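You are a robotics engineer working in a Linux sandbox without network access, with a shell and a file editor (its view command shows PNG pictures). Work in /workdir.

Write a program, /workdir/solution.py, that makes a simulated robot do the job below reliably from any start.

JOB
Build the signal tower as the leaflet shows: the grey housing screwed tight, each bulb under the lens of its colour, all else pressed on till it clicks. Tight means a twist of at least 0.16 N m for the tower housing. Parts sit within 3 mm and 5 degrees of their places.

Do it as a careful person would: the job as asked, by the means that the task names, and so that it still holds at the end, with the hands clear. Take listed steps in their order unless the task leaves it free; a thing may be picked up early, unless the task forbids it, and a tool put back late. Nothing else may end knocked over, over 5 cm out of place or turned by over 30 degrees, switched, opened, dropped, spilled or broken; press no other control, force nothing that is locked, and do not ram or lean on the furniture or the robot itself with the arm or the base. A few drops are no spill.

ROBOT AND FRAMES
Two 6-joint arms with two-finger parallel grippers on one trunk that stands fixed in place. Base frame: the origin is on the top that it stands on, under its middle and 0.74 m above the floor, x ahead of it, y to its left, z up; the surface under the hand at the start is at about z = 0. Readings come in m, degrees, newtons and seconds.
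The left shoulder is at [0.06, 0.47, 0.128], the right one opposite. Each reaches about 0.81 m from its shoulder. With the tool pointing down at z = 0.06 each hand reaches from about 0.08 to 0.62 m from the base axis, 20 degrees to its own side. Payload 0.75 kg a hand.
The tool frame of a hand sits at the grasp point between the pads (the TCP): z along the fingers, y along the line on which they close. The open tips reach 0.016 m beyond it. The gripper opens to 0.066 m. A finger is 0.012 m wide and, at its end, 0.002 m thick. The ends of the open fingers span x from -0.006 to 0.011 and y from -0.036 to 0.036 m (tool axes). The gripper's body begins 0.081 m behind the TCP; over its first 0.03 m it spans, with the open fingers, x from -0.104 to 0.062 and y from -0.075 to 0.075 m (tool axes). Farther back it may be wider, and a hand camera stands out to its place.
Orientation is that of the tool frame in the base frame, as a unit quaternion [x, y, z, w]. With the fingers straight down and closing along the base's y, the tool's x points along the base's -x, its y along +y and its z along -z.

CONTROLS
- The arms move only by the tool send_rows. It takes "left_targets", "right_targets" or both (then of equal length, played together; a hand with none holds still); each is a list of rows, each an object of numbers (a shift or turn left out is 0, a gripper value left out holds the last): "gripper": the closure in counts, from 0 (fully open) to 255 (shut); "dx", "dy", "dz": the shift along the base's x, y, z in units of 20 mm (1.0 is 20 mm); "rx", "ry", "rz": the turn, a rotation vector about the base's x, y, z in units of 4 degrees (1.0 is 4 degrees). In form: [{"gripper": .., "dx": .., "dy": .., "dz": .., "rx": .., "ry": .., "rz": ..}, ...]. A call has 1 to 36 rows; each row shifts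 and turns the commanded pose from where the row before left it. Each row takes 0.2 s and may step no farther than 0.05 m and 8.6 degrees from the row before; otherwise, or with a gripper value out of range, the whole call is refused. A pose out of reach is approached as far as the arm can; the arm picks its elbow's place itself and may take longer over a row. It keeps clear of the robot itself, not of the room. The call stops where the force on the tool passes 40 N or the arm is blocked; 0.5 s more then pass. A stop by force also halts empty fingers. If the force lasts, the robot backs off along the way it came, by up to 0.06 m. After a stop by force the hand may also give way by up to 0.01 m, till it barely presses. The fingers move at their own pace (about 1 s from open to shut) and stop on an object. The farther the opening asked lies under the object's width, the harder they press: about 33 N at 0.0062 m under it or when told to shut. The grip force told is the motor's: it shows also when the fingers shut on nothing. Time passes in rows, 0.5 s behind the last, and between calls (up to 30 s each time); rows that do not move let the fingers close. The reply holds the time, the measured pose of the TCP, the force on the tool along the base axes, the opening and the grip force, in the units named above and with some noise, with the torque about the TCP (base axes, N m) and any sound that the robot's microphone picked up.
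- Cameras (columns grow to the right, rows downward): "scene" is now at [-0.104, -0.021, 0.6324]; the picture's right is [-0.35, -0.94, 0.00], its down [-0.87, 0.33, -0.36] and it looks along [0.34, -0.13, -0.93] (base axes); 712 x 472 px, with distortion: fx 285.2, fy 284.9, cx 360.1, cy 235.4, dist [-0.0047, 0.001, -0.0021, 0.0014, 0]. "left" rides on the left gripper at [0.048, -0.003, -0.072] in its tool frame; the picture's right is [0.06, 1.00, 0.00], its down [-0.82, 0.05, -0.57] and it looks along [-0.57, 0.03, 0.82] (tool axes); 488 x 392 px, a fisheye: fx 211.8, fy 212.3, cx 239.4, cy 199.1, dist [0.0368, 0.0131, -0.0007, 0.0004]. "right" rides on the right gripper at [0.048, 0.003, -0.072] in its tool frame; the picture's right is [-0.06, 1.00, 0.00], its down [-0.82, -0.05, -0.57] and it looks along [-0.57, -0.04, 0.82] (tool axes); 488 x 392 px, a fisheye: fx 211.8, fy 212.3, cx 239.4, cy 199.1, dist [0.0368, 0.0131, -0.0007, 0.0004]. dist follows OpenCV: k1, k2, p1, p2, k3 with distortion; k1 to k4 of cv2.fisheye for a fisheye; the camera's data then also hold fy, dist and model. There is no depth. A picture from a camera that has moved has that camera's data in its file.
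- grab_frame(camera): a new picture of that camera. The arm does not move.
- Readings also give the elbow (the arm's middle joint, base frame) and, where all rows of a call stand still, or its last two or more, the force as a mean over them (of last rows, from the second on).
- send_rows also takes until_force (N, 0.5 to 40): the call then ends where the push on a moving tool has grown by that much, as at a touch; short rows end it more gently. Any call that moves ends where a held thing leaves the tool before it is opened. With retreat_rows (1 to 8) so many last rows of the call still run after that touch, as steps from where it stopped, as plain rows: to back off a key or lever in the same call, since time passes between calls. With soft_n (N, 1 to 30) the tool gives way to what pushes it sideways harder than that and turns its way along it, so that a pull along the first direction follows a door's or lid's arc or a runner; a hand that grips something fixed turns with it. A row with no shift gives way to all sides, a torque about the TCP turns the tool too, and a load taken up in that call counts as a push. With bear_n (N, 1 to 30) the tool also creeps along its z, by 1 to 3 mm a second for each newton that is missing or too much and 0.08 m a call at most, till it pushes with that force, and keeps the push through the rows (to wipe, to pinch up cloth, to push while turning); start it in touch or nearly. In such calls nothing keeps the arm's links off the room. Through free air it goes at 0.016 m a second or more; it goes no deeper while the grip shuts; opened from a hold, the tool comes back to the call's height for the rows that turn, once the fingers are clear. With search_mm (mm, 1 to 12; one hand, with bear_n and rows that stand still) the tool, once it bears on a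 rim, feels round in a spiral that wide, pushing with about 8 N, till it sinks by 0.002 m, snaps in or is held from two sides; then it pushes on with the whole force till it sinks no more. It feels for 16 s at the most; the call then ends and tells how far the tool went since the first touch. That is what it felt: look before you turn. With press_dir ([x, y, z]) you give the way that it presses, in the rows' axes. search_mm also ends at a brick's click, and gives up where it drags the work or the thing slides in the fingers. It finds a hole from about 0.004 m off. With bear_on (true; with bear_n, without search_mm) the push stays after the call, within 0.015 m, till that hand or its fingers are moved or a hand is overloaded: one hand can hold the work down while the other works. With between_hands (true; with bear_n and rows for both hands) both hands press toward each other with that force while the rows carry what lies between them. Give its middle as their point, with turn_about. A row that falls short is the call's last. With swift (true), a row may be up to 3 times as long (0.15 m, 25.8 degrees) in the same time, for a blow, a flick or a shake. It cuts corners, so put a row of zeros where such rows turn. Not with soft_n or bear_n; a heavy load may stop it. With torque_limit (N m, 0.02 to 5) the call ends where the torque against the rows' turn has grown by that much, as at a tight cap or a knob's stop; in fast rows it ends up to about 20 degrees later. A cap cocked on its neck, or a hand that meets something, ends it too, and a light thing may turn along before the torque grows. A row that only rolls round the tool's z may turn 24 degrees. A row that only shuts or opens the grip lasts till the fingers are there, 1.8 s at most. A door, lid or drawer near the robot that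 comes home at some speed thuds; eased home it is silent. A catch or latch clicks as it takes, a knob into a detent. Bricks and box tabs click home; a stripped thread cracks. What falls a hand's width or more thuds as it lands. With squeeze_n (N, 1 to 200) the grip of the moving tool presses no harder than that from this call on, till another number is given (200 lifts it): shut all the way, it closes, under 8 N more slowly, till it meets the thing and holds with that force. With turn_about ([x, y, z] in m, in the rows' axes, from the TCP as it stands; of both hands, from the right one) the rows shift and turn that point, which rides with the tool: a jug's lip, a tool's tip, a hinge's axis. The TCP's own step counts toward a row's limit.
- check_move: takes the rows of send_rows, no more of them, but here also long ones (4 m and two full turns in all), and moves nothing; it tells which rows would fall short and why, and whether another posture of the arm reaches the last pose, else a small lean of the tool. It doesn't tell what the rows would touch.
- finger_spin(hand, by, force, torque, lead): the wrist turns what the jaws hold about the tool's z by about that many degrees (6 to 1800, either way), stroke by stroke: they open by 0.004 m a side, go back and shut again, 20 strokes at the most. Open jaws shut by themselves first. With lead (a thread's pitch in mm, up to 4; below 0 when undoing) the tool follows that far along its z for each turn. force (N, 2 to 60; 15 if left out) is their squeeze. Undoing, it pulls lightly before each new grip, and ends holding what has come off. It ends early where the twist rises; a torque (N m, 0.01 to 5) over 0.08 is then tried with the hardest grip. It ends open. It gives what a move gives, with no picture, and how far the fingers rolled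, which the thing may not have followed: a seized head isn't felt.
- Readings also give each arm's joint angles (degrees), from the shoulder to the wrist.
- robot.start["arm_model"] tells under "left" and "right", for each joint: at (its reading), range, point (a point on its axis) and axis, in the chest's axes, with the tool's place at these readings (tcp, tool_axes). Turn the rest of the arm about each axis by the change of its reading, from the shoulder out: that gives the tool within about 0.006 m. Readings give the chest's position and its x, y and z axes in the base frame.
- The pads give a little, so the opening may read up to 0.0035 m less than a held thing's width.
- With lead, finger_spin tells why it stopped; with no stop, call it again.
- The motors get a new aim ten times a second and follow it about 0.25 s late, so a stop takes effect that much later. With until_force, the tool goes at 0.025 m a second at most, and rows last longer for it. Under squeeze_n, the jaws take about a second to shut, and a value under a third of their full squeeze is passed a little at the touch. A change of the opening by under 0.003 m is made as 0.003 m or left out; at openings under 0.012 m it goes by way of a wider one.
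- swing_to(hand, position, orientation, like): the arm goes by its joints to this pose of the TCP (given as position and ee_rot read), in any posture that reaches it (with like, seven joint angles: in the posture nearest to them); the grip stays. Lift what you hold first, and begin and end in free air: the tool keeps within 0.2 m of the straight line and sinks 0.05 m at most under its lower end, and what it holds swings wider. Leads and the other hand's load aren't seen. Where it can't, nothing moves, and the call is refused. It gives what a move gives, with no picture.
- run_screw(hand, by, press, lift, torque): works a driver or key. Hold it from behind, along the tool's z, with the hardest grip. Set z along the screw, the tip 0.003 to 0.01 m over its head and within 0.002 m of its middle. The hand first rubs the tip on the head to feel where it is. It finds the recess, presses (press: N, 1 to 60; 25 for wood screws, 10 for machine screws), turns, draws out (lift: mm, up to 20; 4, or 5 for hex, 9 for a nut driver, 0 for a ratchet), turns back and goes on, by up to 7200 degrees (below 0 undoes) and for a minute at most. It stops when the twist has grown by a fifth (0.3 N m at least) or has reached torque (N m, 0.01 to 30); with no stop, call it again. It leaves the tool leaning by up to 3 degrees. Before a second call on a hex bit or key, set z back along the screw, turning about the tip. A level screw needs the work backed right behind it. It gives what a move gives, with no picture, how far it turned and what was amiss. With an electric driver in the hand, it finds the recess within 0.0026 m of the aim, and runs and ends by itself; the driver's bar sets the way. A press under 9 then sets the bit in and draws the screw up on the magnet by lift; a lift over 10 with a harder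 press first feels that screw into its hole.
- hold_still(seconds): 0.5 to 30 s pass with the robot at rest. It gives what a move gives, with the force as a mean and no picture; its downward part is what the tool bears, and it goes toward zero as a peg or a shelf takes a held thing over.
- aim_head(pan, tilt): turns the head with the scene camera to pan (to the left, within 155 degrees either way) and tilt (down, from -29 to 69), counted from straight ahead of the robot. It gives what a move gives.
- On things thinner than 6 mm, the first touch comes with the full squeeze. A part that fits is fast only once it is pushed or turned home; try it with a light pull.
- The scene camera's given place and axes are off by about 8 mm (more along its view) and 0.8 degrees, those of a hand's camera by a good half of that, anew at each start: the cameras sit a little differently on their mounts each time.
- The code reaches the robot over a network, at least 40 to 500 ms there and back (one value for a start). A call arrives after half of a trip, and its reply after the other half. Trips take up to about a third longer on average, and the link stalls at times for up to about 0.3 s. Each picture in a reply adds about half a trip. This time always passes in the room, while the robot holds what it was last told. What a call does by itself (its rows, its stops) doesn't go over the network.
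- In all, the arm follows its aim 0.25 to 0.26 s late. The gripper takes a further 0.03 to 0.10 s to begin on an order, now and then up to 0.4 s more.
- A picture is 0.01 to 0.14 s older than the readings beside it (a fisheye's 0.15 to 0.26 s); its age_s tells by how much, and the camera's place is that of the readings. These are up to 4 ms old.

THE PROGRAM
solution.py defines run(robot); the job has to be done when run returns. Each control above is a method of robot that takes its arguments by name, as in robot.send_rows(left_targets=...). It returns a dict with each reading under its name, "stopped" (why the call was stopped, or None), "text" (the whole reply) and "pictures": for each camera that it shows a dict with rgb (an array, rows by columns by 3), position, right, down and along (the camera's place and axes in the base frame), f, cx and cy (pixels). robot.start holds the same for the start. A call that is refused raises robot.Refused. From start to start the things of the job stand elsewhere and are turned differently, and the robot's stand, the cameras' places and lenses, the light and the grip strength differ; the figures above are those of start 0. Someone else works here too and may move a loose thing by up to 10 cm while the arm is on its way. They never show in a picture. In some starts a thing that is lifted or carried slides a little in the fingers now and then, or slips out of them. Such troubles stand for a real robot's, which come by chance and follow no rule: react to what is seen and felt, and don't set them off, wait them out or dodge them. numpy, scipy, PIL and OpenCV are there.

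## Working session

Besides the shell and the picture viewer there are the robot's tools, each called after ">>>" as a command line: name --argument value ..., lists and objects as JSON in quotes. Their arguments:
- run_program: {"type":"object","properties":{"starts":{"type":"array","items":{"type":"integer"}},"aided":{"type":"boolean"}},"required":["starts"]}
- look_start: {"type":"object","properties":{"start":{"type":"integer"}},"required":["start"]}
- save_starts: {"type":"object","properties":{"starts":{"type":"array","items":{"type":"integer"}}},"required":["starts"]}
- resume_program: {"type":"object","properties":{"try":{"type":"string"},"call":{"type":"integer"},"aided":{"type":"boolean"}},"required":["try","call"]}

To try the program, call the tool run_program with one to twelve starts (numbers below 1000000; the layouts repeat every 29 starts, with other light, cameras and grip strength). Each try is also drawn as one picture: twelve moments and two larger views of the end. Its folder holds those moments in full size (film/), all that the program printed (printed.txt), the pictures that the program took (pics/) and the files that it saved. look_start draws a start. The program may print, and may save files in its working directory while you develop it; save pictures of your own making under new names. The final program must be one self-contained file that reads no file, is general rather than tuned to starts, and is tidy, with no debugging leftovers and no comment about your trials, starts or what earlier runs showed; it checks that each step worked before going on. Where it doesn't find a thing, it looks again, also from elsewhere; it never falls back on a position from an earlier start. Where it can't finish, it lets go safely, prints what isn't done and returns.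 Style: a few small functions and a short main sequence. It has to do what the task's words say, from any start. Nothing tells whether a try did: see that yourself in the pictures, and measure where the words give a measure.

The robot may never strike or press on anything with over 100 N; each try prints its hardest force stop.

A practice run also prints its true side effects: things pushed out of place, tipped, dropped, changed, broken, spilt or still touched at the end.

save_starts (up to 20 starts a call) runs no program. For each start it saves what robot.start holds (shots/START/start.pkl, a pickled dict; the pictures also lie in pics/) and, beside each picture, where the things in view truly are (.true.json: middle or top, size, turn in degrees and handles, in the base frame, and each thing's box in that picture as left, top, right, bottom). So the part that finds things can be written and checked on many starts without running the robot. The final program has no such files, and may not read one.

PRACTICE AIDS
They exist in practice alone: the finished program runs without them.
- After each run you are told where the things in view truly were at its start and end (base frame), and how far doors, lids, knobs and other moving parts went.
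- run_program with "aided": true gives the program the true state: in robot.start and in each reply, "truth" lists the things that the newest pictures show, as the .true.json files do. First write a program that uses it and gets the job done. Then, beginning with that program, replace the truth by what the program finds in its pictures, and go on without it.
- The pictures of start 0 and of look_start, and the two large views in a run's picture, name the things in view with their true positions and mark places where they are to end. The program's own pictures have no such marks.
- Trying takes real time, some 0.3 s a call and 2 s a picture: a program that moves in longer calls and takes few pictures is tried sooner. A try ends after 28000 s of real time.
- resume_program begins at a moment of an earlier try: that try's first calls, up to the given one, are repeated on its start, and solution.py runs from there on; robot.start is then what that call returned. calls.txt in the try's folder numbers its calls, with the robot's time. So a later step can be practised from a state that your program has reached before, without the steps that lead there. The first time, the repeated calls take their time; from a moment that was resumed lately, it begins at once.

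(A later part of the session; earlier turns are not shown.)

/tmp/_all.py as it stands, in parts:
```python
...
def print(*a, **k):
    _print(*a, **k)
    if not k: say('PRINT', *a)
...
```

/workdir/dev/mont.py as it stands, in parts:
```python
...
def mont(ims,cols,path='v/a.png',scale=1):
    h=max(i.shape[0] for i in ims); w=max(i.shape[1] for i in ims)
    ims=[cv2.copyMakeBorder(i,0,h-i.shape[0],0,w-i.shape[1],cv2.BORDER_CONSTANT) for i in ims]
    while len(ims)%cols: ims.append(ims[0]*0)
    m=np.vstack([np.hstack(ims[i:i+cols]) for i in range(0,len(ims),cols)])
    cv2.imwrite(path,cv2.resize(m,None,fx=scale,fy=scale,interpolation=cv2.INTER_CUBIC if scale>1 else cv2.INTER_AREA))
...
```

>>> run_program --starts '[2146,2147,2148,2149,2150,2152,2153,2154,2155,2156,2157,2158]'

```text
start 2146: the program ran to its end; ended at 513 s after 294 calls; force stops 0; side effects: none; picture: runs/061_start2146/film.png
truly, at the start (base frame, m): tower housing middle [0.303, -0.266, 0.023], turned -167.0 degrees; green bulb middle [0.267, 0.174, 0.008], turned 125.0 degrees; green lens middle [0.222, -0.426, 0.023], turned -154.0 degrees; yellow bulb middle [0.318, 0.194, 0.008], turned -87.0 degrees; yellow lens middle [0.057, 0.109, 0.023], turned 149.0 degrees; red bulb middle [0.247, 0.095, 0.008], turned 133.0 degrees; red lens middle [0.061, -0.114, 0.023], turned -180.0 degrees; tower buzzer middle [0.093, 0.245, 0.016], turned 70.0 degrees; tower cover middle [0.303, -0.003, 0.009], turned 44.0 degrees; signal tower leaflet middle [0.491, -0.172, 0.133], turned -98.0 degrees; bulb block middle [0.19, 0.165, 0.008], turned -90.0 degrees
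truly, at the end (base frame, m): tower housing middle [0.17, -0.05, 0.045], turned -136.0 degrees; green lens middle [0.17, -0.05, 0.085], turned -153.0 degrees; yellow lens middle [0.17, -0.05, 0.125], turned 164.0 degrees; red lens middle [0.17, -0.05, 0.165], turned 173.0 degrees; tower buzzer middle [0.17, -0.05, 0.198], turned -171.0 degrees; tower cover middle [0.17, -0.05, 0.217], turned 44.0 degrees; signal tower leaflet middle [0.491, -0.172, 0.133], turned -98.0 degrees; bulb block middle [0.19, 0.165, 0.008], turned -90.0 degrees
The signal tower is built.

start 2147: the program ran to its end; ended at 568 s after 335 calls; force stops 0; side effects: none; picture: runs/061_start2147/film.png
truly, at the start (base frame, m): tower housing middle [0.307, -0.358, 0.023], turned 57.0 degrees; green bulb middle [0.379, 0.028, 0.008], turned -168.0 degrees; green lens middle [0.347, -0.272, 0.023], turned -76.0 degrees; yellow bulb middle [0.403, 0.08, 0.008], turned 3.0 degrees; yellow lens middle [0.156, 0.113, 0.023], turned 47.0 degrees; red bulb middle [0.367, -0.038, 0.008], turned -122.0 degrees; red lens middle [0.402, -0.134, 0.023], turned 13.0 degrees; tower buzzer middle [0.189, 0.35, 0.016], turned 162.0 degrees; tower cover middle [0.295, -0.125, 0.009], turned -71.0 degrees; bulb block middle [0.29, 0.215, 0.008], turned -90.0 degrees; signal tower leaflet middle [0.605, 0.022, 0.133], turned -80.0 degrees
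truly, at the end (base frame, m): tower housing middle [0.27, 0.0, 0.045], turned 139.0 degrees; green lens middle [0.27, 0.0, 0.085], turned -46.0 degrees; yellow lens middle [0.27, 0.0, 0.125], turned 61.0 degrees; red lens middle [0.27, 0.0, 0.165], turned 29.0 degrees; tower buzzer middle [0.27, 0.0, 0.198], turned -93.0 degrees; tower cover middle [0.27, 0.0, 0.217], turned -27.0 degrees; bulb block middle [0.29, 0.215, 0.008], turned -90.0 degrees
Mishap: the red lens is not where it was.
The signal tower is built.

start 2148: the program ran to its end; ended at 662 s after 368 calls; force stops 0; side effects: none; picture: runs/061_start2148/film.png
truly, at the start (base frame, m): tower housing middle [0.2, 0.197, 0.023], turned -178.0 degrees; green bulb middle [0.269, 0.294, 0.008], turned -45.0 degrees; green lens middle [0.221, -0.01, 0.023], turned 41.0 degrees; yellow bulb middle [0.26, 0.141, 0.008], turned 92.0 degrees; yellow lens middle [0.129, 0.185, 0.023], turned -169.0 degrees; red bulb middle [0.254, 0.404, 0.008], turned 30.0 degrees; red lens middle [0.15, -0.132, 0.023], turned -150.0 degrees; tower buzzer middle [0.234, 0.506, 0.016], turned 170.0 degrees; tower cover middle [0.248, -0.191, 0.009], turned 136.0 degrees; signal tower leaflet middle [0.477, 0.22, 0.133], turned -87.0 degrees; bulb block middle [0.14, 0.315, 0.008], turned -90.0 degrees
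truly, at the end (base frame, m): tower housing middle [0.12, 0.1, 0.045], turned 114.0 degrees; green lens middle [0.12, 0.1, 0.085], turned 41.0 degrees; yellow lens middle [0.12, 0.1, 0.125], turned -109.0 degrees; red lens middle [0.12, 0.1, 0.165], turned -151.0 degrees; tower buzzer middle [0.12, 0.1, 0.198], turned 170.0 degrees; tower cover middle [0.12, 0.1, 0.217], turned 2.0 degrees; bulb block middle [0.14, 0.315, 0.008], turned -90.0 degrees; signal tower leaflet middle [0.477, 0.22, 0.133], turned -87.0 degrees
A catch is open: pressing the green lens again.
The signal tower is built.

start 2149: the program ran to its end; ended at 499 s after 324 calls; force stops 0; side effects: none; picture: runs/061_start2149/film.png
truly, at the start (base frame, m): tower housing middle [0.443, 0.108, 0.023], turned 104.0 degrees; green bulb middle [0.332, 0.041, 0.008], turned -110.0 degrees; green lens middle [0.355, -0.159, 0.023], turned -66.0 degrees; yellow bulb middle [0.406, 0.012, 0.008], turned -29.0 degrees; yellow lens middle [0.377, -0.06, 0.023], turned 67.0 degrees; red bulb middle [0.227, 0.358, 0.008], turned 130.0 degrees; red lens middle [0.24, -0.104, 0.023], turned -122.0 degrees; tower buzzer middle [0.412, 0.243, 0.016], turned -103.0 degrees; tower cover middle [0.097, -0.195, 0.009], turned -91.0 degrees; bulb block middle [0.29, 0.215, 0.008], turned -90.0 degrees; signal tower leaflet middle [0.641, -0.021, 0.133], turned -85.0 degrees
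truly, at the end (base frame, m): tower housing middle [0.27, 0.0, 0.045], turned 130.0 degrees; green lens middle [0.27, 0.0, 0.085], turned -51.0 degrees; yellow lens middle [0.27, 0.0, 0.125], turned 68.0 degrees; red lens middle [0.27, 0.0, 0.165], turned -93.0 degrees; tower buzzer middle [0.27, 0.0, 0.198], turned 17.0 degrees; tower cover middle [0.27, 0.0, 0.217], turned 43.0 degrees; bulb block middle [0.29, 0.215, 0.008], turned -90.0 degrees
Mishap: the cover is not in the fingers as it should be.
The signal tower is built.

start 2150: the program ran to its end; ended at 558 s after 285 calls; force stops 0; side effects: none; picture: runs/061_start2150/film.png
truly, at the start (base frame, m): tower housing middle [0.405, 0.102, 0.023], turned -154.0 degrees; green bulb middle [0.109, 0.046, 0.008], turned -139.0 degrees; green lens middle [0.368, 0.018, 0.023], turned -99.0 degrees; yellow bulb middle [0.086, 0.177, 0.008], turned -127.0 degrees; yellow lens middle [0.329, 0.247, 0.023], turned -51.0 degrees; red bulb middle [0.136, 0.027, 0.008], turned 17.0 degrees; red lens middle [0.254, 0.137, 0.023], turned 59.0 degrees; tower buzzer middle [0.146, 0.274, 0.016], turned -166.0 degrees; tower cover middle [0.202, -0.238, 0.009], turned 51.0 degrees; bulb block middle [0.24, 0.265, 0.008], turned -90.0 degrees; signal tower leaflet middle [0.592, 0.074, 0.133], turned -94.0 degrees
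truly, at the end (base frame, m): tower housing middle [0.22, 0.05, 0.045], turned -163.0 degrees; green lens middle [0.22, 0.05, 0.085], turned -84.0 degrees; yellow lens middle [0.22, 0.05, 0.125], turned -97.0 degrees; red lens middle [0.22, 0.05, 0.165], turned 44.0 degrees; tower buzzer middle [0.22, 0.05, 0.198], turned 89.0 degrees; tower cover middle [0.22, 0.05, 0.217], turned -144.0 degrees; bulb block middle [0.24, 0.265, 0.008], turned -90.0 degrees
The signal tower is built.

start 2152: the program ran to its end; ended at 558 s after 362 calls; force stops 0; side effects: none; picture: runs/061_start2152/film.png
truly, at the start (base frame, m): tower housing middle [0.286, -0.056, 0.023], turned -164.0 degrees; green bulb middle [0.294, 0.264, 0.008], turned 63.0 degrees; green lens middle [0.304, -0.202, 0.023], turned 140.0 degrees; yellow bulb middle [0.274, 0.011, 0.008], turned -72.0 degrees; yellow lens middle [0.122, 0.116, 0.023], turned 96.0 degrees; red bulb middle [0.361, 0.227, 0.008], turned -152.0 degrees; red lens middle [0.416, 0.053, 0.023], turned 21.0 degrees; tower buzzer middle [0.335, 0.164, 0.016], turned 25.0 degrees; tower cover middle [0.14, 0.004, 0.009], turned 5.0 degrees; signal tower leaflet middle [0.588, 0.202, 0.133], turned -94.0 degrees; bulb block middle [0.24, 0.365, 0.008], turned -90.0 degrees
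truly, at the end (base frame, m): tower housing middle [0.22, 0.15, 0.045], turned 88.0 degrees; green lens middle [0.22, 0.15, 0.085], turned 109.0 degrees; yellow lens middle [0.22, 0.15, 0.125], turned 96.0 degrees; red lens middle [0.22, 0.15, 0.165], turned -24.0 degrees; tower buzzer middle [0.22, 0.15, 0.198], turned -5.0 degrees; tower cover middle [0.22, 0.15, 0.217], turned 20.0 degrees; bulb block middle [0.24, 0.365, 0.008], turned -90.0 degrees; signal tower leaflet middle [0.588, 0.202, 0.133], turned -94.0 degrees
Mishap: the green lens is not where it was.
The signal tower is built.

start 2153: the program ran to its end; ended at 478 s after 312 calls; force stops 0; side effects: none; picture: runs/061_start2153/film.png
truly, at the start (base frame, m): tower housing middle [0.244, -0.101, 0.023], turned -44.0 degrees; green bulb middle [0.41, 0.18, 0.008], turned 126.0 degrees; green lens middle [0.258, -0.211, 0.023], turned -113.0 degrees; yellow bulb middle [0.404, 0.392, 0.008], turned 31.0 degrees; yellow lens middle [0.102, 0.29, 0.023], turned 24.0 degrees; red bulb middle [0.294, 0.077, 0.008], turned 54.0 degrees; red lens middle [0.414, -0.058, 0.023], turned 171.0 degrees; tower buzzer middle [0.431, 0.261, 0.016], turned 149.0 degrees; tower cover middle [0.402, -0.286, 0.009], turned -113.0 degrees; bulb block middle [0.29, 0.215, 0.008], turned -90.0 degrees; signal tower leaflet middle [0.637, 0.025, 0.133], turned -95.0 degrees
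truly, at the end (base frame, m): tower housing middle [0.27, 0.0, 0.045], turned -33.0 degrees; green lens middle [0.27, 0.0, 0.085], turned -98.0 degrees; yellow lens middle [0.27, 0.0, 0.125], turned 160.0 degrees; red lens middle [0.27, 0.0, 0.165], turned 155.0 degrees; tower buzzer middle [0.27, 0.0, 0.198], turned -91.0 degrees; tower cover middle [0.27, 0.0, 0.217], turned 157.0 degrees; bulb block middle [0.29, 0.215, 0.008], turned -90.0 degrees
The signal tower is built.

start 2154: the program ran to its end; ended at 572 s after 366 calls; force stops 0; side effects: none; picture: runs/061_start2154/film.png
truly, at the start (base frame, m): tower housing middle [0.145, -0.189, 0.023], turned 109.0 degrees; green bulb middle [0.089, 0.022, 0.008], turned -150.0 degrees; green lens middle [0.188, -0.108, 0.023], turned 11.0 degrees; yellow bulb middle [0.034, -0.109, 0.008], turned -146.0 degrees; yellow lens middle [0.047, 0.331, 0.023], turned 167.0 degrees; red bulb middle [0.156, -0.035, 0.008], turned -138.0 degrees; red lens middle [0.267, -0.175, 0.023], turned 173.0 degrees; tower buzzer middle [0.332, 0.23, 0.016], turned -92.0 degrees; tower cover middle [0.158, 0.033, 0.009], turned -35.0 degrees; signal tower leaflet middle [0.431, -0.061, 0.133], turned -91.0 degrees; bulb block middle [0.09, 0.165, 0.008], turned -90.0 degrees
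truly, at the end (base frame, m): tower housing middle [0.07, -0.05, 0.045], turned 52.0 degrees; green lens middle [0.07, -0.05, 0.085], turned -63.0 degrees; yellow lens middle [0.07, -0.05, 0.125], turned -73.0 degrees; red lens middle [0.07, -0.05, 0.165], turned -141.0 degrees; tower buzzer middle [0.07, -0.05, 0.198], turned 162.0 degrees; tower cover middle [0.07, -0.05, 0.217], turned -80.0 degrees; bulb block middle [0.09, 0.165, 0.008], turned -90.0 degrees
The signal tower is built.

start 2155: the program ran to its end; ended at 591 s after 370 calls; force stops 1, the hardest at 40 N; side effects: none; picture: runs/061_start2155/film.png
truly, at the start (base frame, m): tower housing middle [0.322, -0.135, 0.023], turned 154.0 degrees; green bulb middle [0.251, 0.055, 0.008], turned -19.0 degrees; green lens middle [0.122, -0.094, 0.023], turned 90.0 degrees; yellow bulb middle [0.106, 0.152, 0.008], turned 115.0 degrees; yellow lens middle [0.345, 0.213, 0.023], turned 85.0 degrees; red bulb middle [0.146, -0.022, 0.008], turned -132.0 degrees; red lens middle [0.212, -0.147, 0.023], turned -109.0 degrees; tower buzzer middle [0.326, 0.006, 0.016], turned 99.0 degrees; tower cover middle [0.361, -0.253, 0.009], turned -19.0 degrees; signal tower leaflet middle [0.548, -0.001, 0.133], turned -95.0 degrees; bulb block middle [0.24, 0.165, 0.008], turned -90.0 degrees
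truly, at the end (base frame, m): tower housing middle [0.22, -0.05, 0.045], turned 135.0 degrees; green lens middle [0.22, -0.05, 0.085], turned 90.0 degrees; yellow lens middle [0.22, -0.05, 0.125], turned -95.0 degrees; red lens middle [0.22, -0.05, 0.165], turned 102.0 degrees; tower buzzer middle [0.22, -0.05, 0.198], turned 19.0 degrees; tower cover middle [0.22, -0.05, 0.217], turned 26.0 degrees; bulb block middle [0.24, 0.165, 0.008], turned -90.0 degrees
A catch is open: pressing the green lens again.
A catch is open: pressing the green lens again.
The signal tower is built.

start 2156: the program ran to its end; ended at 572 s after 323 calls; force stops 0; side effects: none; picture: runs/061_start2156/film.png
truly, at the start (base frame, m): tower housing middle [0.403, 0.008, 0.023], turned 68.0 degrees; green bulb middle [0.349, -0.137, 0.008], turned 74.0 degrees; green lens middle [0.462, -0.126, 0.023], turned 163.0 degrees; yellow bulb middle [0.28, 0.144, 0.008], turned -18.0 degrees; yellow lens middle [0.391, 0.313, 0.023], turned -44.0 degrees; red bulb middle [0.376, -0.053, 0.008], turned -151.0 degrees; red lens middle [0.36, 0.099, 0.023], turned 111.0 degrees; tower buzzer middle [0.208, 0.088, 0.016], turned 49.0 degrees; tower cover middle [0.116, -0.292, 0.009], turned -149.0 degrees; bulb block middle [0.303, 0.235, 0.008], turned -97.0 degrees; signal tower leaflet middle [0.632, 0.011, 0.133], turned -89.0 degrees
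truly, at the end (base frame, m): tower housing middle [0.27, 0.0, 0.045], turned 127.0 degrees; green lens middle [0.27, 0.0, 0.085], turned -166.0 degrees; yellow lens middle [0.27, 0.0, 0.125], turned 33.0 degrees; red lens middle [0.27, 0.0, 0.165], turned -57.0 degrees; tower buzzer middle [0.27, 0.0, 0.198], turned 94.0 degrees; tower cover middle [0.27, 0.0, 0.217], turned -20.0 degrees; bulb block middle [0.303, 0.235, 0.008], turned -97.0 degrees
Mishap: the yellow lens is not where it was.
The signal tower is built.

start 2157: the program ran to its end; ended at 531 s after 344 calls; force stops 0; side effects: none; picture: runs/061_start2157/film.png
truly, at the start (base frame, m): tower housing middle [0.347, 0.138, 0.023], turned 75.0 degrees; green bulb middle [0.151, 0.299, 0.008], turned 70.0 degrees; green lens middle [0.348, -0.064, 0.023], turned 95.0 degrees; yellow bulb middle [0.429, 0.339, 0.008], turned -172.0 degrees; yellow lens middle [0.141, 0.176, 0.023], turned -165.0 degrees; red bulb middle [0.359, 0.455, 0.008], turned -1.0 degrees; red lens middle [0.141, -0.002, 0.023], turned -143.0 degrees; tower buzzer middle [0.344, 0.244, 0.016], turned 86.0 degrees; tower cover middle [0.345, -0.141, 0.009], turned -82.0 degrees; bulb block middle [0.24, 0.265, 0.008], turned -90.0 degrees; signal tower leaflet middle [0.578, 0.118, 0.133], turned -90.0 degrees
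truly, at the end (base frame, m): tower housing middle [0.22, 0.05, 0.045], turned 51.0 degrees; green lens middle [0.22, 0.05, 0.085], turned 110.0 degrees; yellow lens middle [0.22, 0.05, 0.125], turned -164.0 degrees; red lens middle [0.22, 0.05, 0.165], turned 157.0 degrees; tower buzzer middle [0.22, 0.05, 0.198], turned 56.0 degrees; tower cover middle [0.22, 0.05, 0.217], turned -96.0 degrees; bulb block middle [0.24, 0.265, 0.008], turned -90.0 degrees
The signal tower is built.

start 2158: the program ran to its end; ended at 490 s after 282 calls; force stops 0; side effects: none; picture: runs/061_start2158/film.png
truly, at the start (base frame, m): tower housing middle [0.22, -0.079, 0.023], turned 10.0 degrees; green bulb middle [0.185, 0.128, 0.008], turned -93.0 degrees; green lens middle [0.36, -0.078, 0.023], turned 33.0 degrees; yellow bulb middle [0.139, 0.338, 0.008], turned 111.0 degrees; yellow lens middle [0.341, 0.29, 0.023], turned -159.0 degrees; red bulb middle [0.267, 0.264, 0.008], turned -145.0 degrees; red lens middle [0.263, 0.15, 0.023], turned -169.0 degrees; tower buzzer middle [0.031, 0.335, 0.016], turned 45.0 degrees; tower cover middle [0.298, -0.282, 0.009], turned -90.0 degrees; bulb block middle [0.19, 0.265, 0.008], turned -90.0 degrees; signal tower leaflet middle [0.532, 0.179, 0.133], turned -94.0 degrees
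truly, at the end (base frame, m): tower housing middle [0.17, 0.05, 0.045], turned -14.0 degrees; green lens middle [0.17, 0.05, 0.085], turned 20.0 degrees; yellow lens middle [0.17, 0.05, 0.125], turned 155.0 degrees; red bulb middle [0.252, 0.185, 0.008], turned -65.0 degrees; red lens middle [0.263, 0.15, 0.023], turned -168.0 degrees; tower buzzer middle [0.031, 0.335, 0.016], turned 45.0 degrees; tower cover middle [0.298, -0.282, 0.009], turned -90.0 degrees; bulb block middle [0.19, 0.265, 0.008], turned -90.0 degrees; signal tower leaflet middle [0.532, 0.179, 0.133], turned -94.0 degrees
Mishap: stopped in row 6 (right hand): the held thing left the tool; the commanded pose is now the measured one.
Mishap: the green lens is the other way round.
Mishap: the red bulb is not in the fingers as it should be.
Mishap: no hand can get at the red bulb.
Mishap: no hand can get at the red bulb.
Mishap: no hand can get at the red bulb.
Mishap: no hand can get at the red bulb.
Mishap: no hand can get at the red bulb.
Mishap: no hand can get at the red bulb.
Mishap: no hand can get at the red bulb.
Mishap: no hand can get at the red bulb.
Mishap: no hand can get at the red bulb.
Mishap: no hand can get at the red bulb.
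Mishap: no hand can get at the red bulb.
Not finished: the red bulb could not be fitted. Parts still to be fitted: red bulb, red lens, buzzer, cover.
```

View /workdir/runs/061_start2158/film.png

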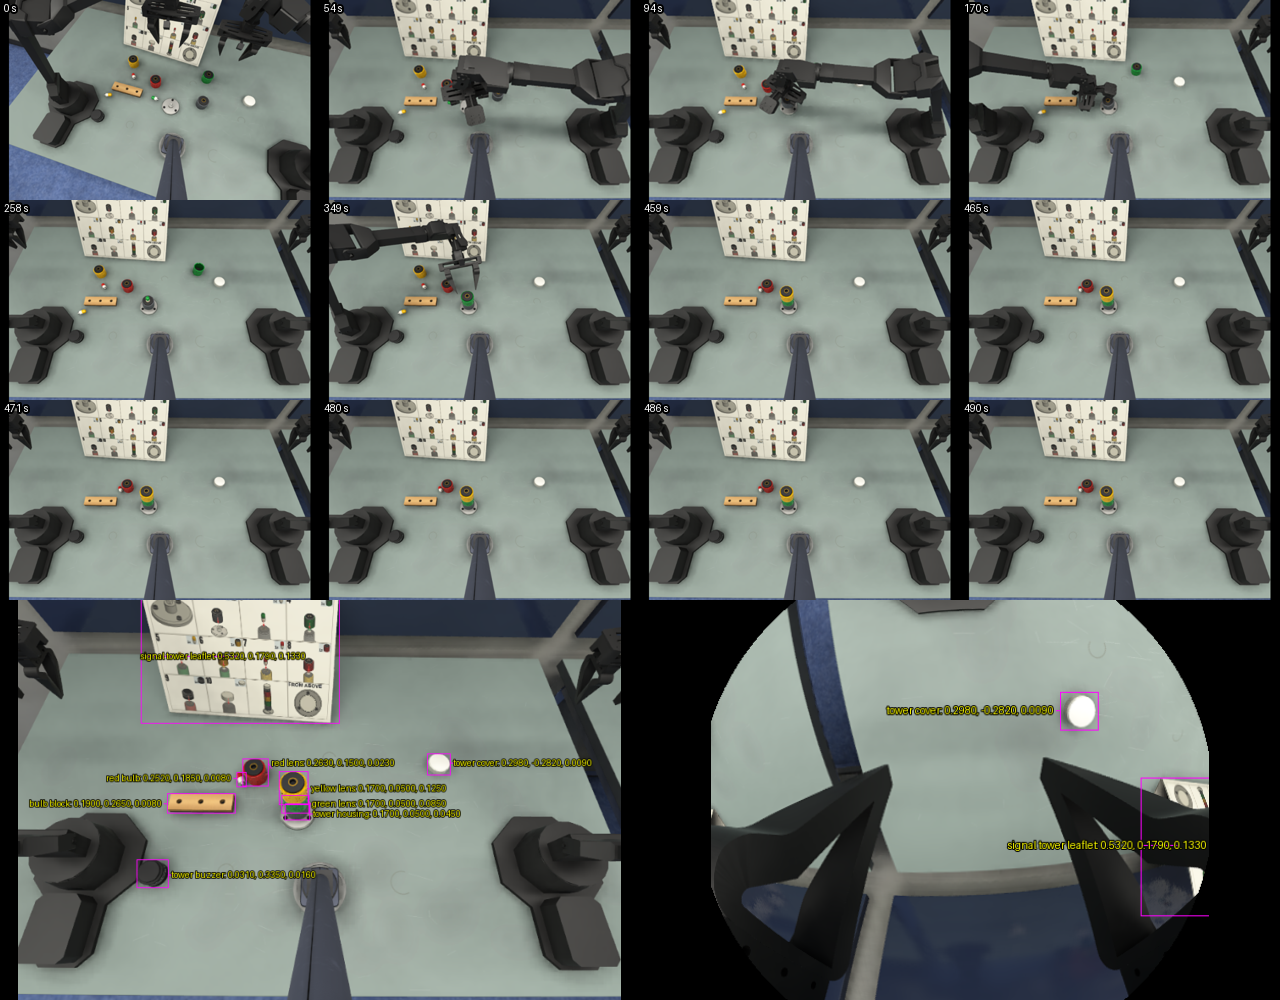

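```bash
cd /workdir && cat src/c_kinematics.py src/f_plan.py; tail -50 runs/061_start2158/calls.txt | cut -c1-200
```

```text
# ---------------------------------------------------------------- the arms' build

SHOULDERS = {"left": np.array([0.06, 0.47, 0.128]), "right": np.array([0.06, -0.47, 0.128])}
JOINT_AXES = np.eye(3)[[2, 1, 1, 0, 1, 0]]
LINKS = np.array([[0, 0, 0], [60, 0, 300], [200, 0, 0], [100, 0, 0], [105, 0, 0], [95, 0, 0]]) * MM
TOOL_AXES = np.array([[0, 0, 1.0], [0, 1, 0], [-1, 0, 0]])
JOINT_LIMITS = np.array([[-120, -70, 24, -135, 18, -167], [120, 66, 150, 135, 119, 167]]) * DEG
OPEN = 0.066
GRIP = np.array([3, 0, 11]) * MM

# Balls (x, y, z, radius; tool axes) that fill one finger, with y from its pad, and half the hand.
FINGER_BALLS = np.array([[3, 1, 11, 4], [2, 3, 0, 7], [0, 7, -14, 11], [0, 11, -31, 15],
                         [0, 16, -52, 21], [18, 20, -70, 17], [-18, 20, -70, 17]]) * MM
HAND_BALLS = np.array([[0, 52, -92, 23], [0, 20, -100, 30], [48, 0, -78, 16], [40, 0, -100, 22],
                       [-50, 0, -105, 22], [-83, 6, -103, 22], [0, 12, -135, 33],
                       [0, 0, -170, 36], [0, 0, -205, 42]]) * MM


def turns(vectors):
    flat = Rotation.from_rotvec(np.reshape(vectors, (-1, 3))).as_matrix()
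    return flat.reshape(np.shape(vectors) + (3,))


def chain(hand, angles):
    """The tool's pose and each joint's axis and place, for one set of angles or for many."""
    steps = turns((angles - [0, 0, np.pi / 2, 0, 0, 0])[..., None] * JOINT_AXES)
    R, p = np.eye(3), SHOULDERS[hand] + 0 * angles[..., :3]
    axes, places = [], []
    for joint in range(6):
        R = R @ steps[..., joint, :, :]
        axes.append(R @ JOINT_AXES[joint])
        places.append(p)
        p = p + R @ LINKS[joint]
    return Pose(p, R @ TOOL_AXES), np.stack(axes, -2), np.stack(places, -2)


def angles_for(hand, tool):
    """The joint angles for one tool pose or for many; out of reach, the arm is stretched."""
    x, y, z = np.moveaxis(tool.p - 0.2 * tool.R[..., 2] - SHOULDERS[hand], -1, 0)
    upper, fore, crank = np.hypot(0.06, 0.3), 0.3, np.arctan2(0.06, 0.3)
    bend = np.arccos(np.clip((x * x + y * y + z * z - upper ** 2 - fore ** 2) / (2 * upper * fore), -1, 1))
    waist = np.arctan2(y, x)
    lean = np.arctan2(np.hypot(x, y), z) - np.arctan2(fore * np.sin(bend), upper + fore * np.cos(bend))
    forearm = turns(waist[..., None] * UP) @ turns((lean + bend - np.pi / 2)[..., None] * [0, 1, 0])
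    M = np.swapaxes(forearm, -1, -2) @ tool.R @ TOOL_AXES.T
    return np.stack([waist, lean - crank, bend + crank, np.arctan2(M[..., 1, 0], -M[..., 2, 0]),
                     np.arccos(np.clip(M[..., 0, 0], -1, 1)),
                     np.arctan2(M[..., 0, 1], M[..., 0, 2])], -1)


def jacobian(hand, angles, pivot):
    """The shift of pivot and the turn that each joint makes."""
    _, axes, places = chain(hand, angles)
    return np.c_[np.cross(axes, pivot - places), axes].T


def joint_room(angles):
    return np.minimum(angles - JOINT_LIMITS[0], JOINT_LIMITS[1] - angles).min(-1)


def joint_lag(hand, angles):
    """How far each joint rests short of its aim for its weight, and by friction either way."""
    reach = apart(chain(hand, angles)[2][4], SHOULDERS[hand])
    return (np.array([0, 0.1 - 3.0 * reach, -0.35, 0, 0, 0]) * DEG,
            np.array([0.2, 0.3 + 2.05 * reach, 0.43, 0.25, 0.35, 0.3]) * DEG)


def tool_reading(reply, hand):
    return Pose(reply[hand + "_position"], Rotation.from_quat(reply[hand + "_ee_rot"]).as_matrix())


def arm_balls(hand, angles, opening=OPEN, load=()):
    """Centres (postures by balls by 3) and radii of balls that fill the arm and its load."""
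    half = np.vstack([FINGER_BALLS + [0, opening / 2, 0, 0], HAND_BALLS])
    balls = np.vstack([half, half[half[:, 1] > 0] * [1, -1, 1, 1], *load])
    tool, _, places = chain(hand, np.atleast_2d(angles))
    centres = tool.p[:, None] + balls[:, :3] @ np.swapaxes(tool.R, -1, -2)
    forearm = places[:, [2]] + np.linspace(0, 0.8, 5)[:, None] * (places[:, [4]] - places[:, [2]])
    return np.concatenate([centres, forearm], 1), np.r_[balls[:, 3], np.full(5, 0.048)]


def gap_to(posts, centres, radii):
    """The least gap between balls and posts (x, y, radius, low, high), for each posture."""
    x, y, z = np.moveaxis(centres[..., None].astype(np.float32), -2, 0)
    px, py, radius, low, high = posts.T.astype(np.float32)
    side = np.sqrt((x - px) ** 2 + (y - py) ** 2) - radius
    above = np.maximum(z - high, low - z)
    gap = np.sqrt(np.maximum(side, 0) ** 2 + np.maximum(above, 0) ** 2)
    return (gap.min(-1, initial=1) - radii).min(-1)


# ---------------------------------------------------------------- planning

FINGER_TIP = np.array([[8, 0, 16.2], [-1.5, 0, 15.5]]) * MM
GRIP_HEIGHTS = {"housing": 0.028, "lens": 0.025, "buzzer": 0.015, "cover": 0.0095, "bulb": 0.019}
SLANTS = np.array([0, 15, -15, 30, -30, 45, -45, 52, -52, 58, -58, 70, -70, 90, -90, 110, -110,
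                   128, -128, 180])
AZIMUTHS = turns(np.arange(0, 360, 15)[:, None] * DEG * UP)
HOVER, RUN_IN = 0.075, 0.025

Option = namedtuple("Option", "cost tool opening")
Plan = namedtuple("Plan", "cost hand slant take opening leave stage")


def opening_for(name):
    return 0.03 if is_bulb(name) else OPEN


def grip_pose(name, slant):
    """A part in the tool frame, its axis slanted from the fingers by so many degrees."""
    R = turn([0, np.pi - slant * DEG, 0])
    middle = GRIP * [0.2, 1, 1] if name == "housing" and slant == 0 else GRIP
    return Pose(middle - R[:, 2] * GRIP_HEIGHTS[kind_of(name)], R)


def off_table(tool, opening):
    """Raises a tool pose till the fingertips clear the table."""
    lowest = (tool @ FINGER_TIP)[:, 2].min() - abs(tool.R[2, 1]) * opening / 2
    return tool.moved(UP * max(0, 0.0015 - lowest))


def part_post(name, pose):
    middle, upright = middle_of(name, pose), abs(pose.axis[2]) > 0.9
    radius = radius_of(name) if upright else np.hypot(radius_of(name), height_of(name) / 2)
    if name == "base":
        return [*middle[:2], 0.03, 0, height_of(name)]
    return [*middle[:2], radius, 0, middle[2] + (height_of(name) / 2 if upright else radius_of(name))]


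def lift_over_seat(name):
    """How far over its seat a part is clear of the tower, and of a bulb on it."""
    return 0.052 if kind_of(name) == "lens" else 0.03


def look_shift(name, R, slant):
    """From the seat to where the camera sees the tower past the part in the hand."""
    back = -unit(R[..., 0] * [1, 1, 0]) * np.clip(0.055 + 0.0009 * np.asarray(slant), 0.01, 0.055)[..., None]
    return back + UP * lift_over_seat(name)


def table_stations(name, R, slant):
    """The shifts from its last pose at which the hand stops on its way to a part on the table."""
    return [0, UP * HOVER]


def tower_stations(name, R, slant):
    """The same for bringing a part to its seat."""
    aside = look_shift(name, R, slant)
    return [0, UP * lift_over_seat(name), aside, aside + UP * RUN_IN]


def side_stations(name, R, slant):
    """The same for taking hold of a part in the tower, along the fingers."""
    return [-back * R[..., 2] for back in (0, HOVER / 2, HOVER)]


def clearance(hand, angles, posts, opening, load=()):
    centres, radii = arm_balls(hand, angles, opening, load)
    low, high = centres.min((0, 1)) - 0.1, centres.max((0, 1)) + 0.1
    near = (posts[:, :2] + posts[:, 2:3] > low[:2]).all(1) & (posts[:, :2] - posts[:, 2:3] < high[:2]).all(1)
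    over_table = (centres[..., 2] - radii)[:, radii > 0.012].min(1)
    return np.minimum(gap_to(posts[near], centres, radii), over_table + 0.01)


def awkwardness(hand, tools, shifts, posts, opening):
    """A cost for each tool pose with its shifted stations; infinite where one is out of bounds."""
    angles = np.array([angles_for(hand, Pose(tools.p + shift, tools.R)) for shift in shifts])
    room = joint_room(angles).min(0)
    usable = (room > 0) & (np.ptp(angles, axis=0).max(-1) < 70 * DEG)
    gap = np.zeros(len(room))
    if usable.any():
        gaps = clearance(hand, angles[:, usable].reshape(-1, 6), posts, opening)
        gap[usable] = gaps.reshape(len(shifts), -1).min(0)
    cost = 3 * np.maximum(1 - gap / 0.03, 0) ** 2 + 4 * np.maximum(1 - gap / 0.006, 0) ** 2
    cost += np.clip(1 - room / (15 * DEG), 0, 1) ** 2 + 0.1 * abs(angles[0][:, [3, 5]]).sum(-1)
    return np.where(usable & (gap > -0.002), cost, np.inf), angles[0]


def options(hand, name, pose, posts, stations=table_stations, near=None, opening=None):
    """For each slant, the best tool pose in which this hand holds the part at pose."""
    opening = opening or opening_for(name)
    grips = [grip_pose(name, slant).inv for slant in SLANTS]
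    R = np.concatenate([pose.R @ AZIMUTHS @ grip.R for grip in grips])
    p = np.concatenate([pose.p + pose.R @ AZIMUTHS @ grip.p for grip in grips])
    fit = (R[:, 2, 2] < -0.5) & (abs(R[:, 2, 1]) < 0.3)
    tools, slants = Pose(p[fit], R[fit]), np.repeat(SLANTS, len(AZIMUTHS))[fit]
    if not fit.any():
        return {}
    cost, angles = awkwardness(hand, tools, stations(name, tools.R, slants), posts, opening)
    cost += 0.6 * (1 - tools.R[:, 2, 2] ** 2) + 20 * tools.R[:, 2, 1] ** 2
    if stations is not table_stations:
        cost += np.maximum(1 - angles[:, 2] / (70 * DEG), 0) * 2
    if near is not None:
        cost += 0.1 * abs(angles - near).max(-1)
    order = [k for k in np.argsort(-cost) if np.isfinite(cost[k])]
    return {slants[k]: Option(cost[k], Pose(tools.p[k], tools.R[k]), opening) for k in order}


def grasps(hand, name, pose, posts, near, failed):
    """The options for picking a part up; in a tight spot the jaws open less and grip it higher."""
    found = options(hand, name, pose, posts, near=near)
    higher = pose.moved(pose.axis * height_of(name) / 9)
    for slant, tight in options(hand, name, higher, posts, near=near, opening=opening_for(name) - 0.007).items():
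        if slant not in found or tight.cost + 1.2 < found[slant].cost:
            found[slant] = tight._replace(cost=tight.cost + 1.2)
    return {slant: option._replace(cost=option.cost + failed.get((hand, slant), 0))
            for slant, option in found.items()}


def screw_sector(hand, tool, posts):
    """The widest range of the last joint in which the hand turns freely at this pose."""
    angles = np.tile(angles_for(hand, tool), (67, 1))
    angles[:, 5] = np.linspace(-165, 165, 67) * DEG
    free = (clearance(hand, angles, posts, OPEN) > 0.006) & (joint_room(angles) > 0)
    edges = np.flatnonzero(np.diff(np.r_[0, free, 0])).reshape(-1, 2)
    first, last = max(edges, key=np.ptp, default=(0, 1))
    return angles[first], angles[last - 1]


def screw_options(hand, seat, posts):
    """The housing is held straight, and set on within the longest stroke, best near its middle."""
    first, last = screw_sector(hand, seat @ grip_pose("housing", 0).inv, posts)
    tools, stroke = chain(hand, np.linspace(first, last, 15)[2:-2])[0], last[5] - first[5]
    cost = awkwardness(hand, tools, tower_stations("housing", tools.R, 0), posts, OPEN)[0]
    k = np.argmin(cost + 0.3 * np.linspace(-1, 1, len(cost)) ** 2)
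    if stroke < 40 * DEG or not np.isfinite(cost[k]):
        return {}
    short_strokes, stretched = max(0, np.pi / stroke - 1), max(0, 1 - first[2] / (55 * DEG))
    return {0: Option(min(cost[k], 1) + 2 * short_strokes + 12 * stretched, Pose(tools.p[k], tools.R[k]), OPEN)}


def best_pair(takes, leaves, stage=None):
    """The cheapest hand and slant that serve at both ends; each is a dict of options by hand."""
    plans = [Plan(take.cost + leave.cost, hand, slant, take.tool, take.opening, leave.tool, stage)
             for hand in takes for slant, take in takes[hand].items() if (leave := leaves[hand].get(slant))]
    return min(plans, key=lambda plan: plan.cost, default=Plan(np.inf, *[None] * 6))


def free_spots(posts):
    """Spots well apart from each other and from all things, where a part may be put down."""
    spots = grid(np.arange(0.14, 0.43, 0.02), np.arange(-0.34, 0.35, 0.02), [0.01])
    gaps = gap_to(posts, spots[:, None], 0)
    merit = np.minimum(gaps, 0.11) - 0.1 * abs(spots[:, 1])
    chosen = []
    for k in np.argsort(-merit):
        if gaps[k] > 0.042 and all(apart(spots[k], spot) > 0.05 for spot in chosen):
            chosen.append(spots[k])
    return chosen


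def stages_at(name, pose, spot):
    """How a part may be put down on its way; one that has fallen over may have to lie once more."""
    sides = [lying(name, spot, heading) for heading in np.arange(0, 360, 30) * DEG]
    return [standing(spot)] * (not is_bulb(name)) + sides * bool(is_bulb(name) or pose.axis[2] < 0.7)


def cost_onward(stage, takes, seats):
    """The cost from a stage to the seat, or a guess at it where yet another stage is needed."""
    from_top = [take.cost for hand in takes for slant, take in takes[hand].items() if abs(slant) < 60]
    return min(best_pair(takes, seats).cost, 16 - 6 * stage.axis[2] + min(from_top, default=np.inf))


def plan_move(name, pose, seat, posts, off_tower, angles, failed):
    """How to bring a part to its seat: at once, or by way of a better pose on the table."""
    takes = {hand: grasps(hand, name, pose, posts[hand], angles[hand], failed) for hand in posts}
    seats = {hand: screw_options(hand, seat, off_tower[hand]) if name == "housing"
             else options(hand, name, seat, off_tower[hand], tower_stations) for hand in posts}
    best = best_pair(takes, seats)
    for count, spot in enumerate(free_spots(posts["left"])):
        for stage in stages_at(name, pose, spot):
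            if best.cost < 3.2 + 0.01 * count ** 2:
                return best
            there = {hand: options(hand, name, stage, posts[hand]) for hand in posts}
            first = best_pair(takes, there, stage)
            cost = first.cost + cost_onward(stage, there, seats) + 1.5
            best = min(best, first._replace(cost=cost), key=lambda plan: plan.cost)
    return best


def between(corners, step):
    legs = [np.linspace(a, b, int(abs(b - a).max() / step) + 2) for a, b in zip(corners, corners[1:])]
    return np.vstack(legs)


def route(hand, start, goal, posts, opening, load):
    """Corners of a clear way through the joints' space, or None."""
    def clear(corners):
        path = between(corners, 4 * DEG)
        from_ends = abs(path[:, None] - [start, goal]).max(-1)
        needed = np.minimum(0.026, (at_ends - 0.004 + 0.03 * from_ends).min(-1))
        return (clearance(hand, path, posts, opening, load) > needed).all()

    at_ends = clearance(hand, np.array([start, goal]), posts, opening, load)
    if clear([start, goal]):
        return [start, goal]
    random, ways = np.random.default_rng(0), []
    for size in np.linspace(0.3, 1.8, 500):
        shares = np.sort(random.uniform(-0.2, 1.2, (2, 1)), axis=0).clip(0, 1)
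        detour = (random.normal(size=(2, 6)) * [8, 6, 12, 10, 12, 10] - [0, 16, 0, 0, 0, 0]) * DEG * size
        vias = np.clip(start + shares * (goal - start) + detour, *JOINT_LIMITS)
        if clear([vias[0], vias[0]]) and clear([vias[1], vias[1]]) and clear([start, *vias, goal]):
            ways.append([start, *vias, goal])
            if len(ways) == 3:
                break
    return min(ways, key=lambda way: len(between(way, DEG)), default=None)


def viewpoints(hand, target, posts, count):
    """Tool poses, unlike each other, from which the hand's camera sees target."""
    R = np.concatenate([AZIMUTHS @ turn([0, np.pi + lean * DEG, 0]) for lean in (-35, -15, 5, 25)])
    tools = Pose(target - R @ [0.02, 0, 0.16], R)
    cost, angles = awkwardness(hand, tools, [0, UP * -0.03], posts, OPEN)
    chosen = []
    while len(chosen) < count and cost.min() < 5:
        best = cost.argmin()
        chosen.append(Pose(tools.p[best], R[best]))
        cost += 2 * np.exp(-np.linalg.norm(angles - angles[best], axis=1) ** 2)
    return chosen
233 416.0 s send_rows
234 416.2 s grab_frame
235 419.2 s send_rows
236 421.2 s send_rows
237 421.5 s grab_frame
238 423.6 s send_rows
239 424.9 s send_rows
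240 426.3 s send_rows
241 427.9 s send_rows
242 429.0 s send_rows
243 430.2 s send_rows
244 431.3 s send_rows
245 432.5 s send_rows
246 433.6 s send_rows
247 434.8 s send_rows
248 437.0 s send_rows
249 437.2 s grab_frame
250 437.7 s grab_frame
251 443.8 s send_rows
252 444.1 s grab_frame
253 446.5 s send_rows
254 446.7 s grab_frame
255 448.9 s send_rows
256 449.2 s grab_frame
257 450.7 s send_rows
258 453.0 s send_rows
259 455.2 s send_rows
260 458.1 s send_rows
261 458.4 s grab_frame
262 459.4 s grab_frame
263 461.4 s grab_frame
264 462.4 s grab_frame
265 464.5 s grab_frame
266 465.3 s grab_frame
267 467.4 s grab_frame
268 468.3 s grab_frame
269 470.5 s grab_frame
270 471.4 s grab_frame
271 473.5 s grab_frame
272 474.4 s grab_frame
273 476.6 s grab_frame
274 477.5 s grab_frame
275 479.6 s grab_frame
276 480.5 s grab_frame
277 482.6 s grab_frame
278 483.6 s grab_frame
279 485.7 s grab_frame
280 486.6 s grab_frame
281 488.7 s grab_frame
282 489.6 s grab_frame
```

```bash
cd /workdir && ls runs/061_start2158/pics | tail -70 | head -30; cat dev/mont.py; python3 - <<'EOF'
import sys; sys.path.insert(0,'dev')
import glob,cv2
from mont import mont
fs=sorted(glob.glob('runs/061_start2158/pics/*.png'))
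print(len(fs)); print(fs[-30:-18])
EOF
```

```text
255_left.json
255_left.png
256_scene.json
256_scene.png
258_left.json
258_left.png
260_left.json
260_left.png
262_left.json
262_left.png
265_left.json
265_left.png
269_left.json
269_left.png
272_left.json
272_left.png
284_left.json
284_left.png
285_scene.json
285_scene.png
287_left.json
287_left.png
289_left.json
289_left.png
291_left.json
291_left.png
296_scene.json
296_scene.png
297_scene.json
297_scene.png
import pickle,cv2,numpy as np,sys
def mont(ims,cols,path='v/a.png',scale=1):
    h=max(i.shape[0] for i in ims); w=max(i.shape[1] for i in ims)
    ims=[cv2.copyMakeBorder(i,0,h-i.shape[0],0,w-i.shape[1],cv2.BORDER_CONSTANT) for i in ims]
    while len(ims)%cols: ims.append(ims[0]*0)
    m=np.vstack([np.hstack(ims[i:i+cols]) for i in range(0,len(ims),cols)])
    cv2.imwrite(path,cv2.resize(m,None,fx=scale,fy=scale,interpolation=cv2.INTER_CUBIC if scale>1 else cv2.INTER_AREA))
if __name__=='__main__':
    L=pickle.load(open(sys.argv[1]+'/log.pkl','rb'))
    idx=eval(sys.argv[2]); cols=int(sys.argv[3]); sc=float(sys.argv[4]); crop=eval(sys.argv[5]) if len(sys.argv)>5 else None
    ims=[]
    for i in idx:
        if i>=len(L): break
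        im=L[i]['pic']['rgb'][:,:,::-1].copy()
        if crop: im=im[crop[1]:crop[3],crop[0]:crop[2]].copy()
        im=cv2.resize(im,None,fx=sc,fy=sc,interpolation=cv2.INTER_CUBIC if sc>1 else cv2.INTER_AREA)
        cv2.putText(im,f"{i} {L[i]['tag']}",(3,14),0,0.45,(0,255,255),1); ims.append(im)
    mont(ims,cols)
101
['runs/061_start2158/pics/265_left.png', 'runs/061_start2158/pics/269_left.png', 'runs/061_start2158/pics/272_left.png', 'runs/061_start2158/pics/284_left.png', 'runs/061_start2158/pics/285_scene.png', 'runs/061_start2158/pics/287_left.png', 'runs/061_start2158/pics/289_left.png', 'runs/061_start2158/pics/291_left.png', 'runs/061_start2158/pics/296_scene.png', 'runs/061_start2158/pics/297_scene.png', 'runs/061_start2158/pics/298_scene.png', 'runs/061_start2158/pics/299_scene.png']
```

```bash
cd /workdir && python3 - <<'EOF'
import sys; sys.path.insert(0,'dev')
import glob,cv2
from mont import mont
ims=[]
for n in ['285_scene','287_left','289_left','291_left','296_scene']:
    im=cv2.imread(f'runs/061_start2158/pics/{n}.png')
    if 'scene' in n: im=cv2.resize(im[130:326,130:374],None,fx=2,fy=2,interpolation=cv2.INTER_CUBIC)
    cv2.putText(im,n,(3,14),0,0.5,(0,255,255),1); ims.append(im)
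mont(ims,3)
EOF
```

```text
(no output)
```

View /workdir/v/a.png

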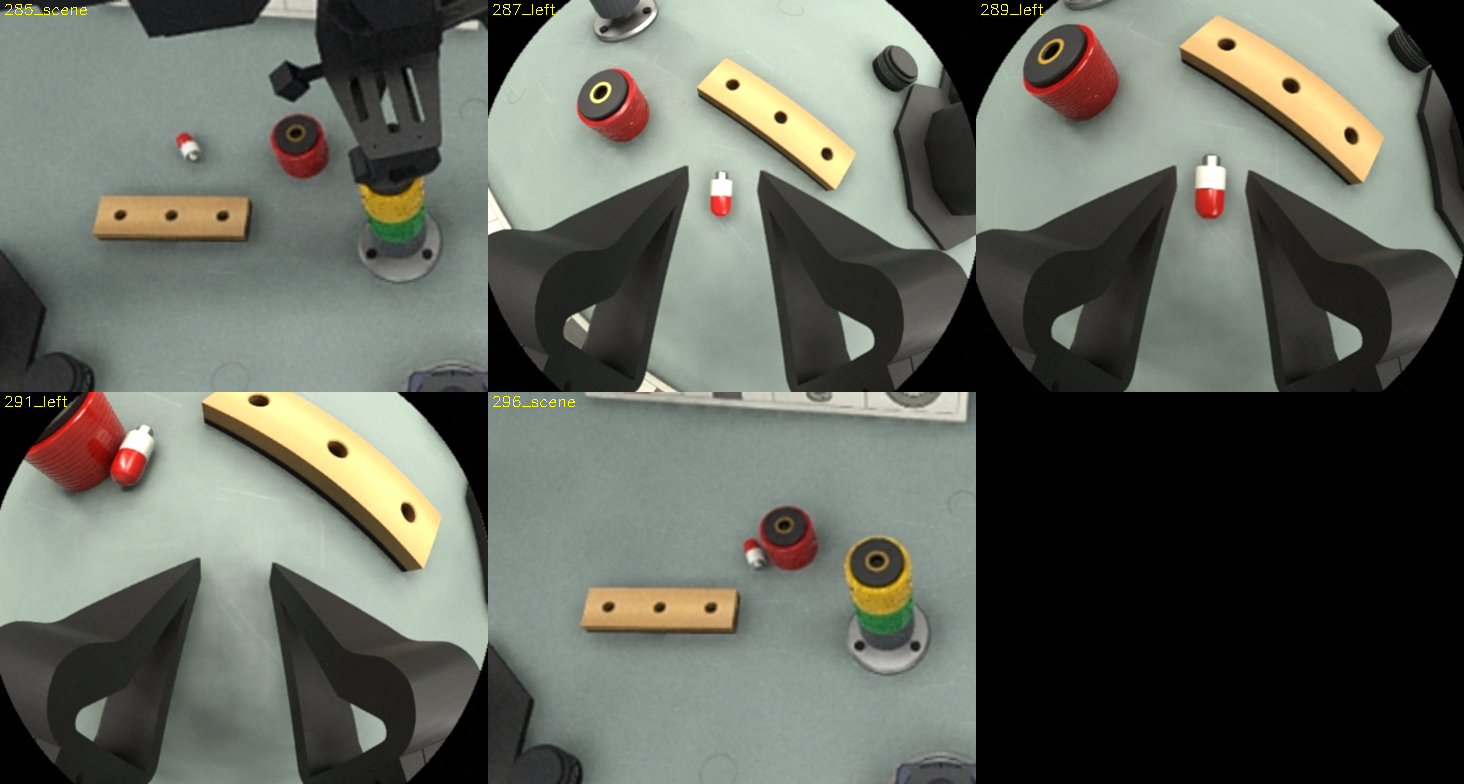

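```bash
cd /workdir && cat dev/t_plan.py dev/load.py; nproc; ls shots | wc -l
```

```text
import sys; sys.path.insert(0,'dev'); from load import *
import numpy as np,time,os
g=load('[a-f]_*.py'); globals().update(g)
ORDER=["green lens","yellow lens","red lens","housing","buzzer","cover","base","green bulb","yellow bulb","red bulb"]
def tname(n): return 'tower '+n if n in('housing','buzzer','cover') else n
def layout(s):
    st=pickle.load(open(f'shots/{s}/start.pkl','rb')); m=Map(st); v=m.view('scene',st['pictures']['scene']); T={}
    for c in ('left','right','scene'): T.update({t['name']:t for t in json.load(open(f'shots/{s}/pics/000_{c}.true.json'))['things']})
    L=find_leaflet(v); found=[]
    for n in ORDER:
        sc,p=hunt(v,n,found,L)
        if sc>0.6: found.append((n,p))
    F=dict(found); off=np.median([T[tname(n)]['centre'][:2]-middle_of(n,p)[:2] for n,p in found if tname(n) in T],axis=0)
    P={'base':standing(F['base'].p[:2]+off)}
    for n in ORDER:
        if tname(n) in T:
            t=T[tname(n)]
            P[n]=lying(n,t['centre'],bearing(F[n].axis) if n in F else 0) if is_bulb(n) else standing(t['centre'])
    t=T.get('signal tower leaflet'); fixed=robot_posts()+[[b[0]+off[0],b[1]+off[1],*b[2:]] for b in find_block(v)[0]]
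    if t:
        a=(t['yaw']+90)*DEG; back=np.array([np.cos(a),np.sin(a)]); fixed+=leaflet_posts(Leaflet(np.array(t['centre'][:2])-back*0.096,np.array([-back[1],back[0]]),back,0.21))
    return {n:(p.p,p.R) for n,p in P.items()},fixed
if not os.path.exists('dev/layouts.pkl'): pickle.dump([layout(s) for s in range(29)],open('dev/layouts.pkl','wb'))
LAY=pickle.load(open('dev/layouts.pkl','rb'))
SEATS={"housing":22,"green bulb":60.3,"green lens":62,"yellow bulb":100.3,"yellow lens":102,"red bulb":140.3,"red lens":142,"buzzer":182,"cover":208}
PARK=np.array([0,-25,110,0,95,0])*DEG
for s in eval(sys.argv[1]):
    P,fixed=LAY[s]; P={n:Pose(*v) for n,v in P.items()}; tower=['base']; out=[]; t0=time.time()
    P['base']=P['base'].moved(np.array(eval(os.environ.get('OFF','[0,0,0]')))*MM)
    for n,z in SEATS.items():
        seat=Pose([*P['base'].p[:2],z*MM])
        for k in range(3):
            if n not in P: out.append(n+' ?'); break
            posts=np.array(fixed+[part_post(a,p) for a,p in P.items() if a!=n]); off=np.array(fixed+[part_post(a,p) for a,p in P.items() if a!=n and a not in tower])
            pl=plan_move(n,P[n],seat,{h:posts for h in SHOULDERS},{h:off for h in SHOULDERS},{h:PARK for h in SHOULDERS},{})
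            if not np.isfinite(pl.cost): out.append('**%s FAIL**'%n); break
            out.append('%s%d%s%s%s'%(pl.hand[0],pl.slant,'T'*int(pl.opening<opening_for(n)),'(%.0f)'%pl.cost if pl.cost>3.2 and not pl.stage else '','>' if pl.stage else ''))
            if not pl.stage: break
            P[n]=pl.stage
        P[n]=seat; tower.append(n)
    print(s,np.round(P['base'].p[:2],2),' '.join(out).replace('> ','>'),'%.0fs'%(time.time()-t0))
import glob,sys,pickle,json
def load(pattern='[a-z]_*.py'):
    src=''.join(open(f).read() for f in sorted(glob.glob('/workdir/src/'+pattern)))
    open('/tmp/_all.py','w').write(src); g={}; exec(compile(src,'/tmp/_all.py','exec'),g); return g
def draw(view,edges_list,size=None,sc=2,box=None):
    import cv2,numpy as np
    im=(255*np.clip(view.image[:,:,::-1]*.62,0,1)**.8).astype('uint8')
    im[view.hidden>0]=im[view.hidden>0]//2+np.array([60,0,0],'uint8')
    if size:
        uv=np.vstack([e.pixels for e in edges_list]); c=(uv.max(0)+uv.min(0))/2; sc=size/((uv.max(0)-uv.min(0)).max()*1.25)
        M=np.array([[sc,0,size/2-c[0]*sc],[0,sc,size/2-c[1]*sc]]); out=(size,size)
    else:
        box=box or (0,0,im.shape[1],im.shape[0]); M=np.array([[sc,0,-box[0]*sc],[0,sc,-box[1]*sc]],float); out=(int((box[2]-box[0])*sc),int((box[3]-box[1])*sc))
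    im=cv2.warpAffine(im,M,out,flags=cv2.INTER_CUBIC)
    for e in edges_list:
        for u in e.pixels@M[:,:2].T+M[:,2]: cv2.circle(im,(int(round(u[0])),int(round(u[1]))),1,(255,0,255),-1)
    return im
2
152
```

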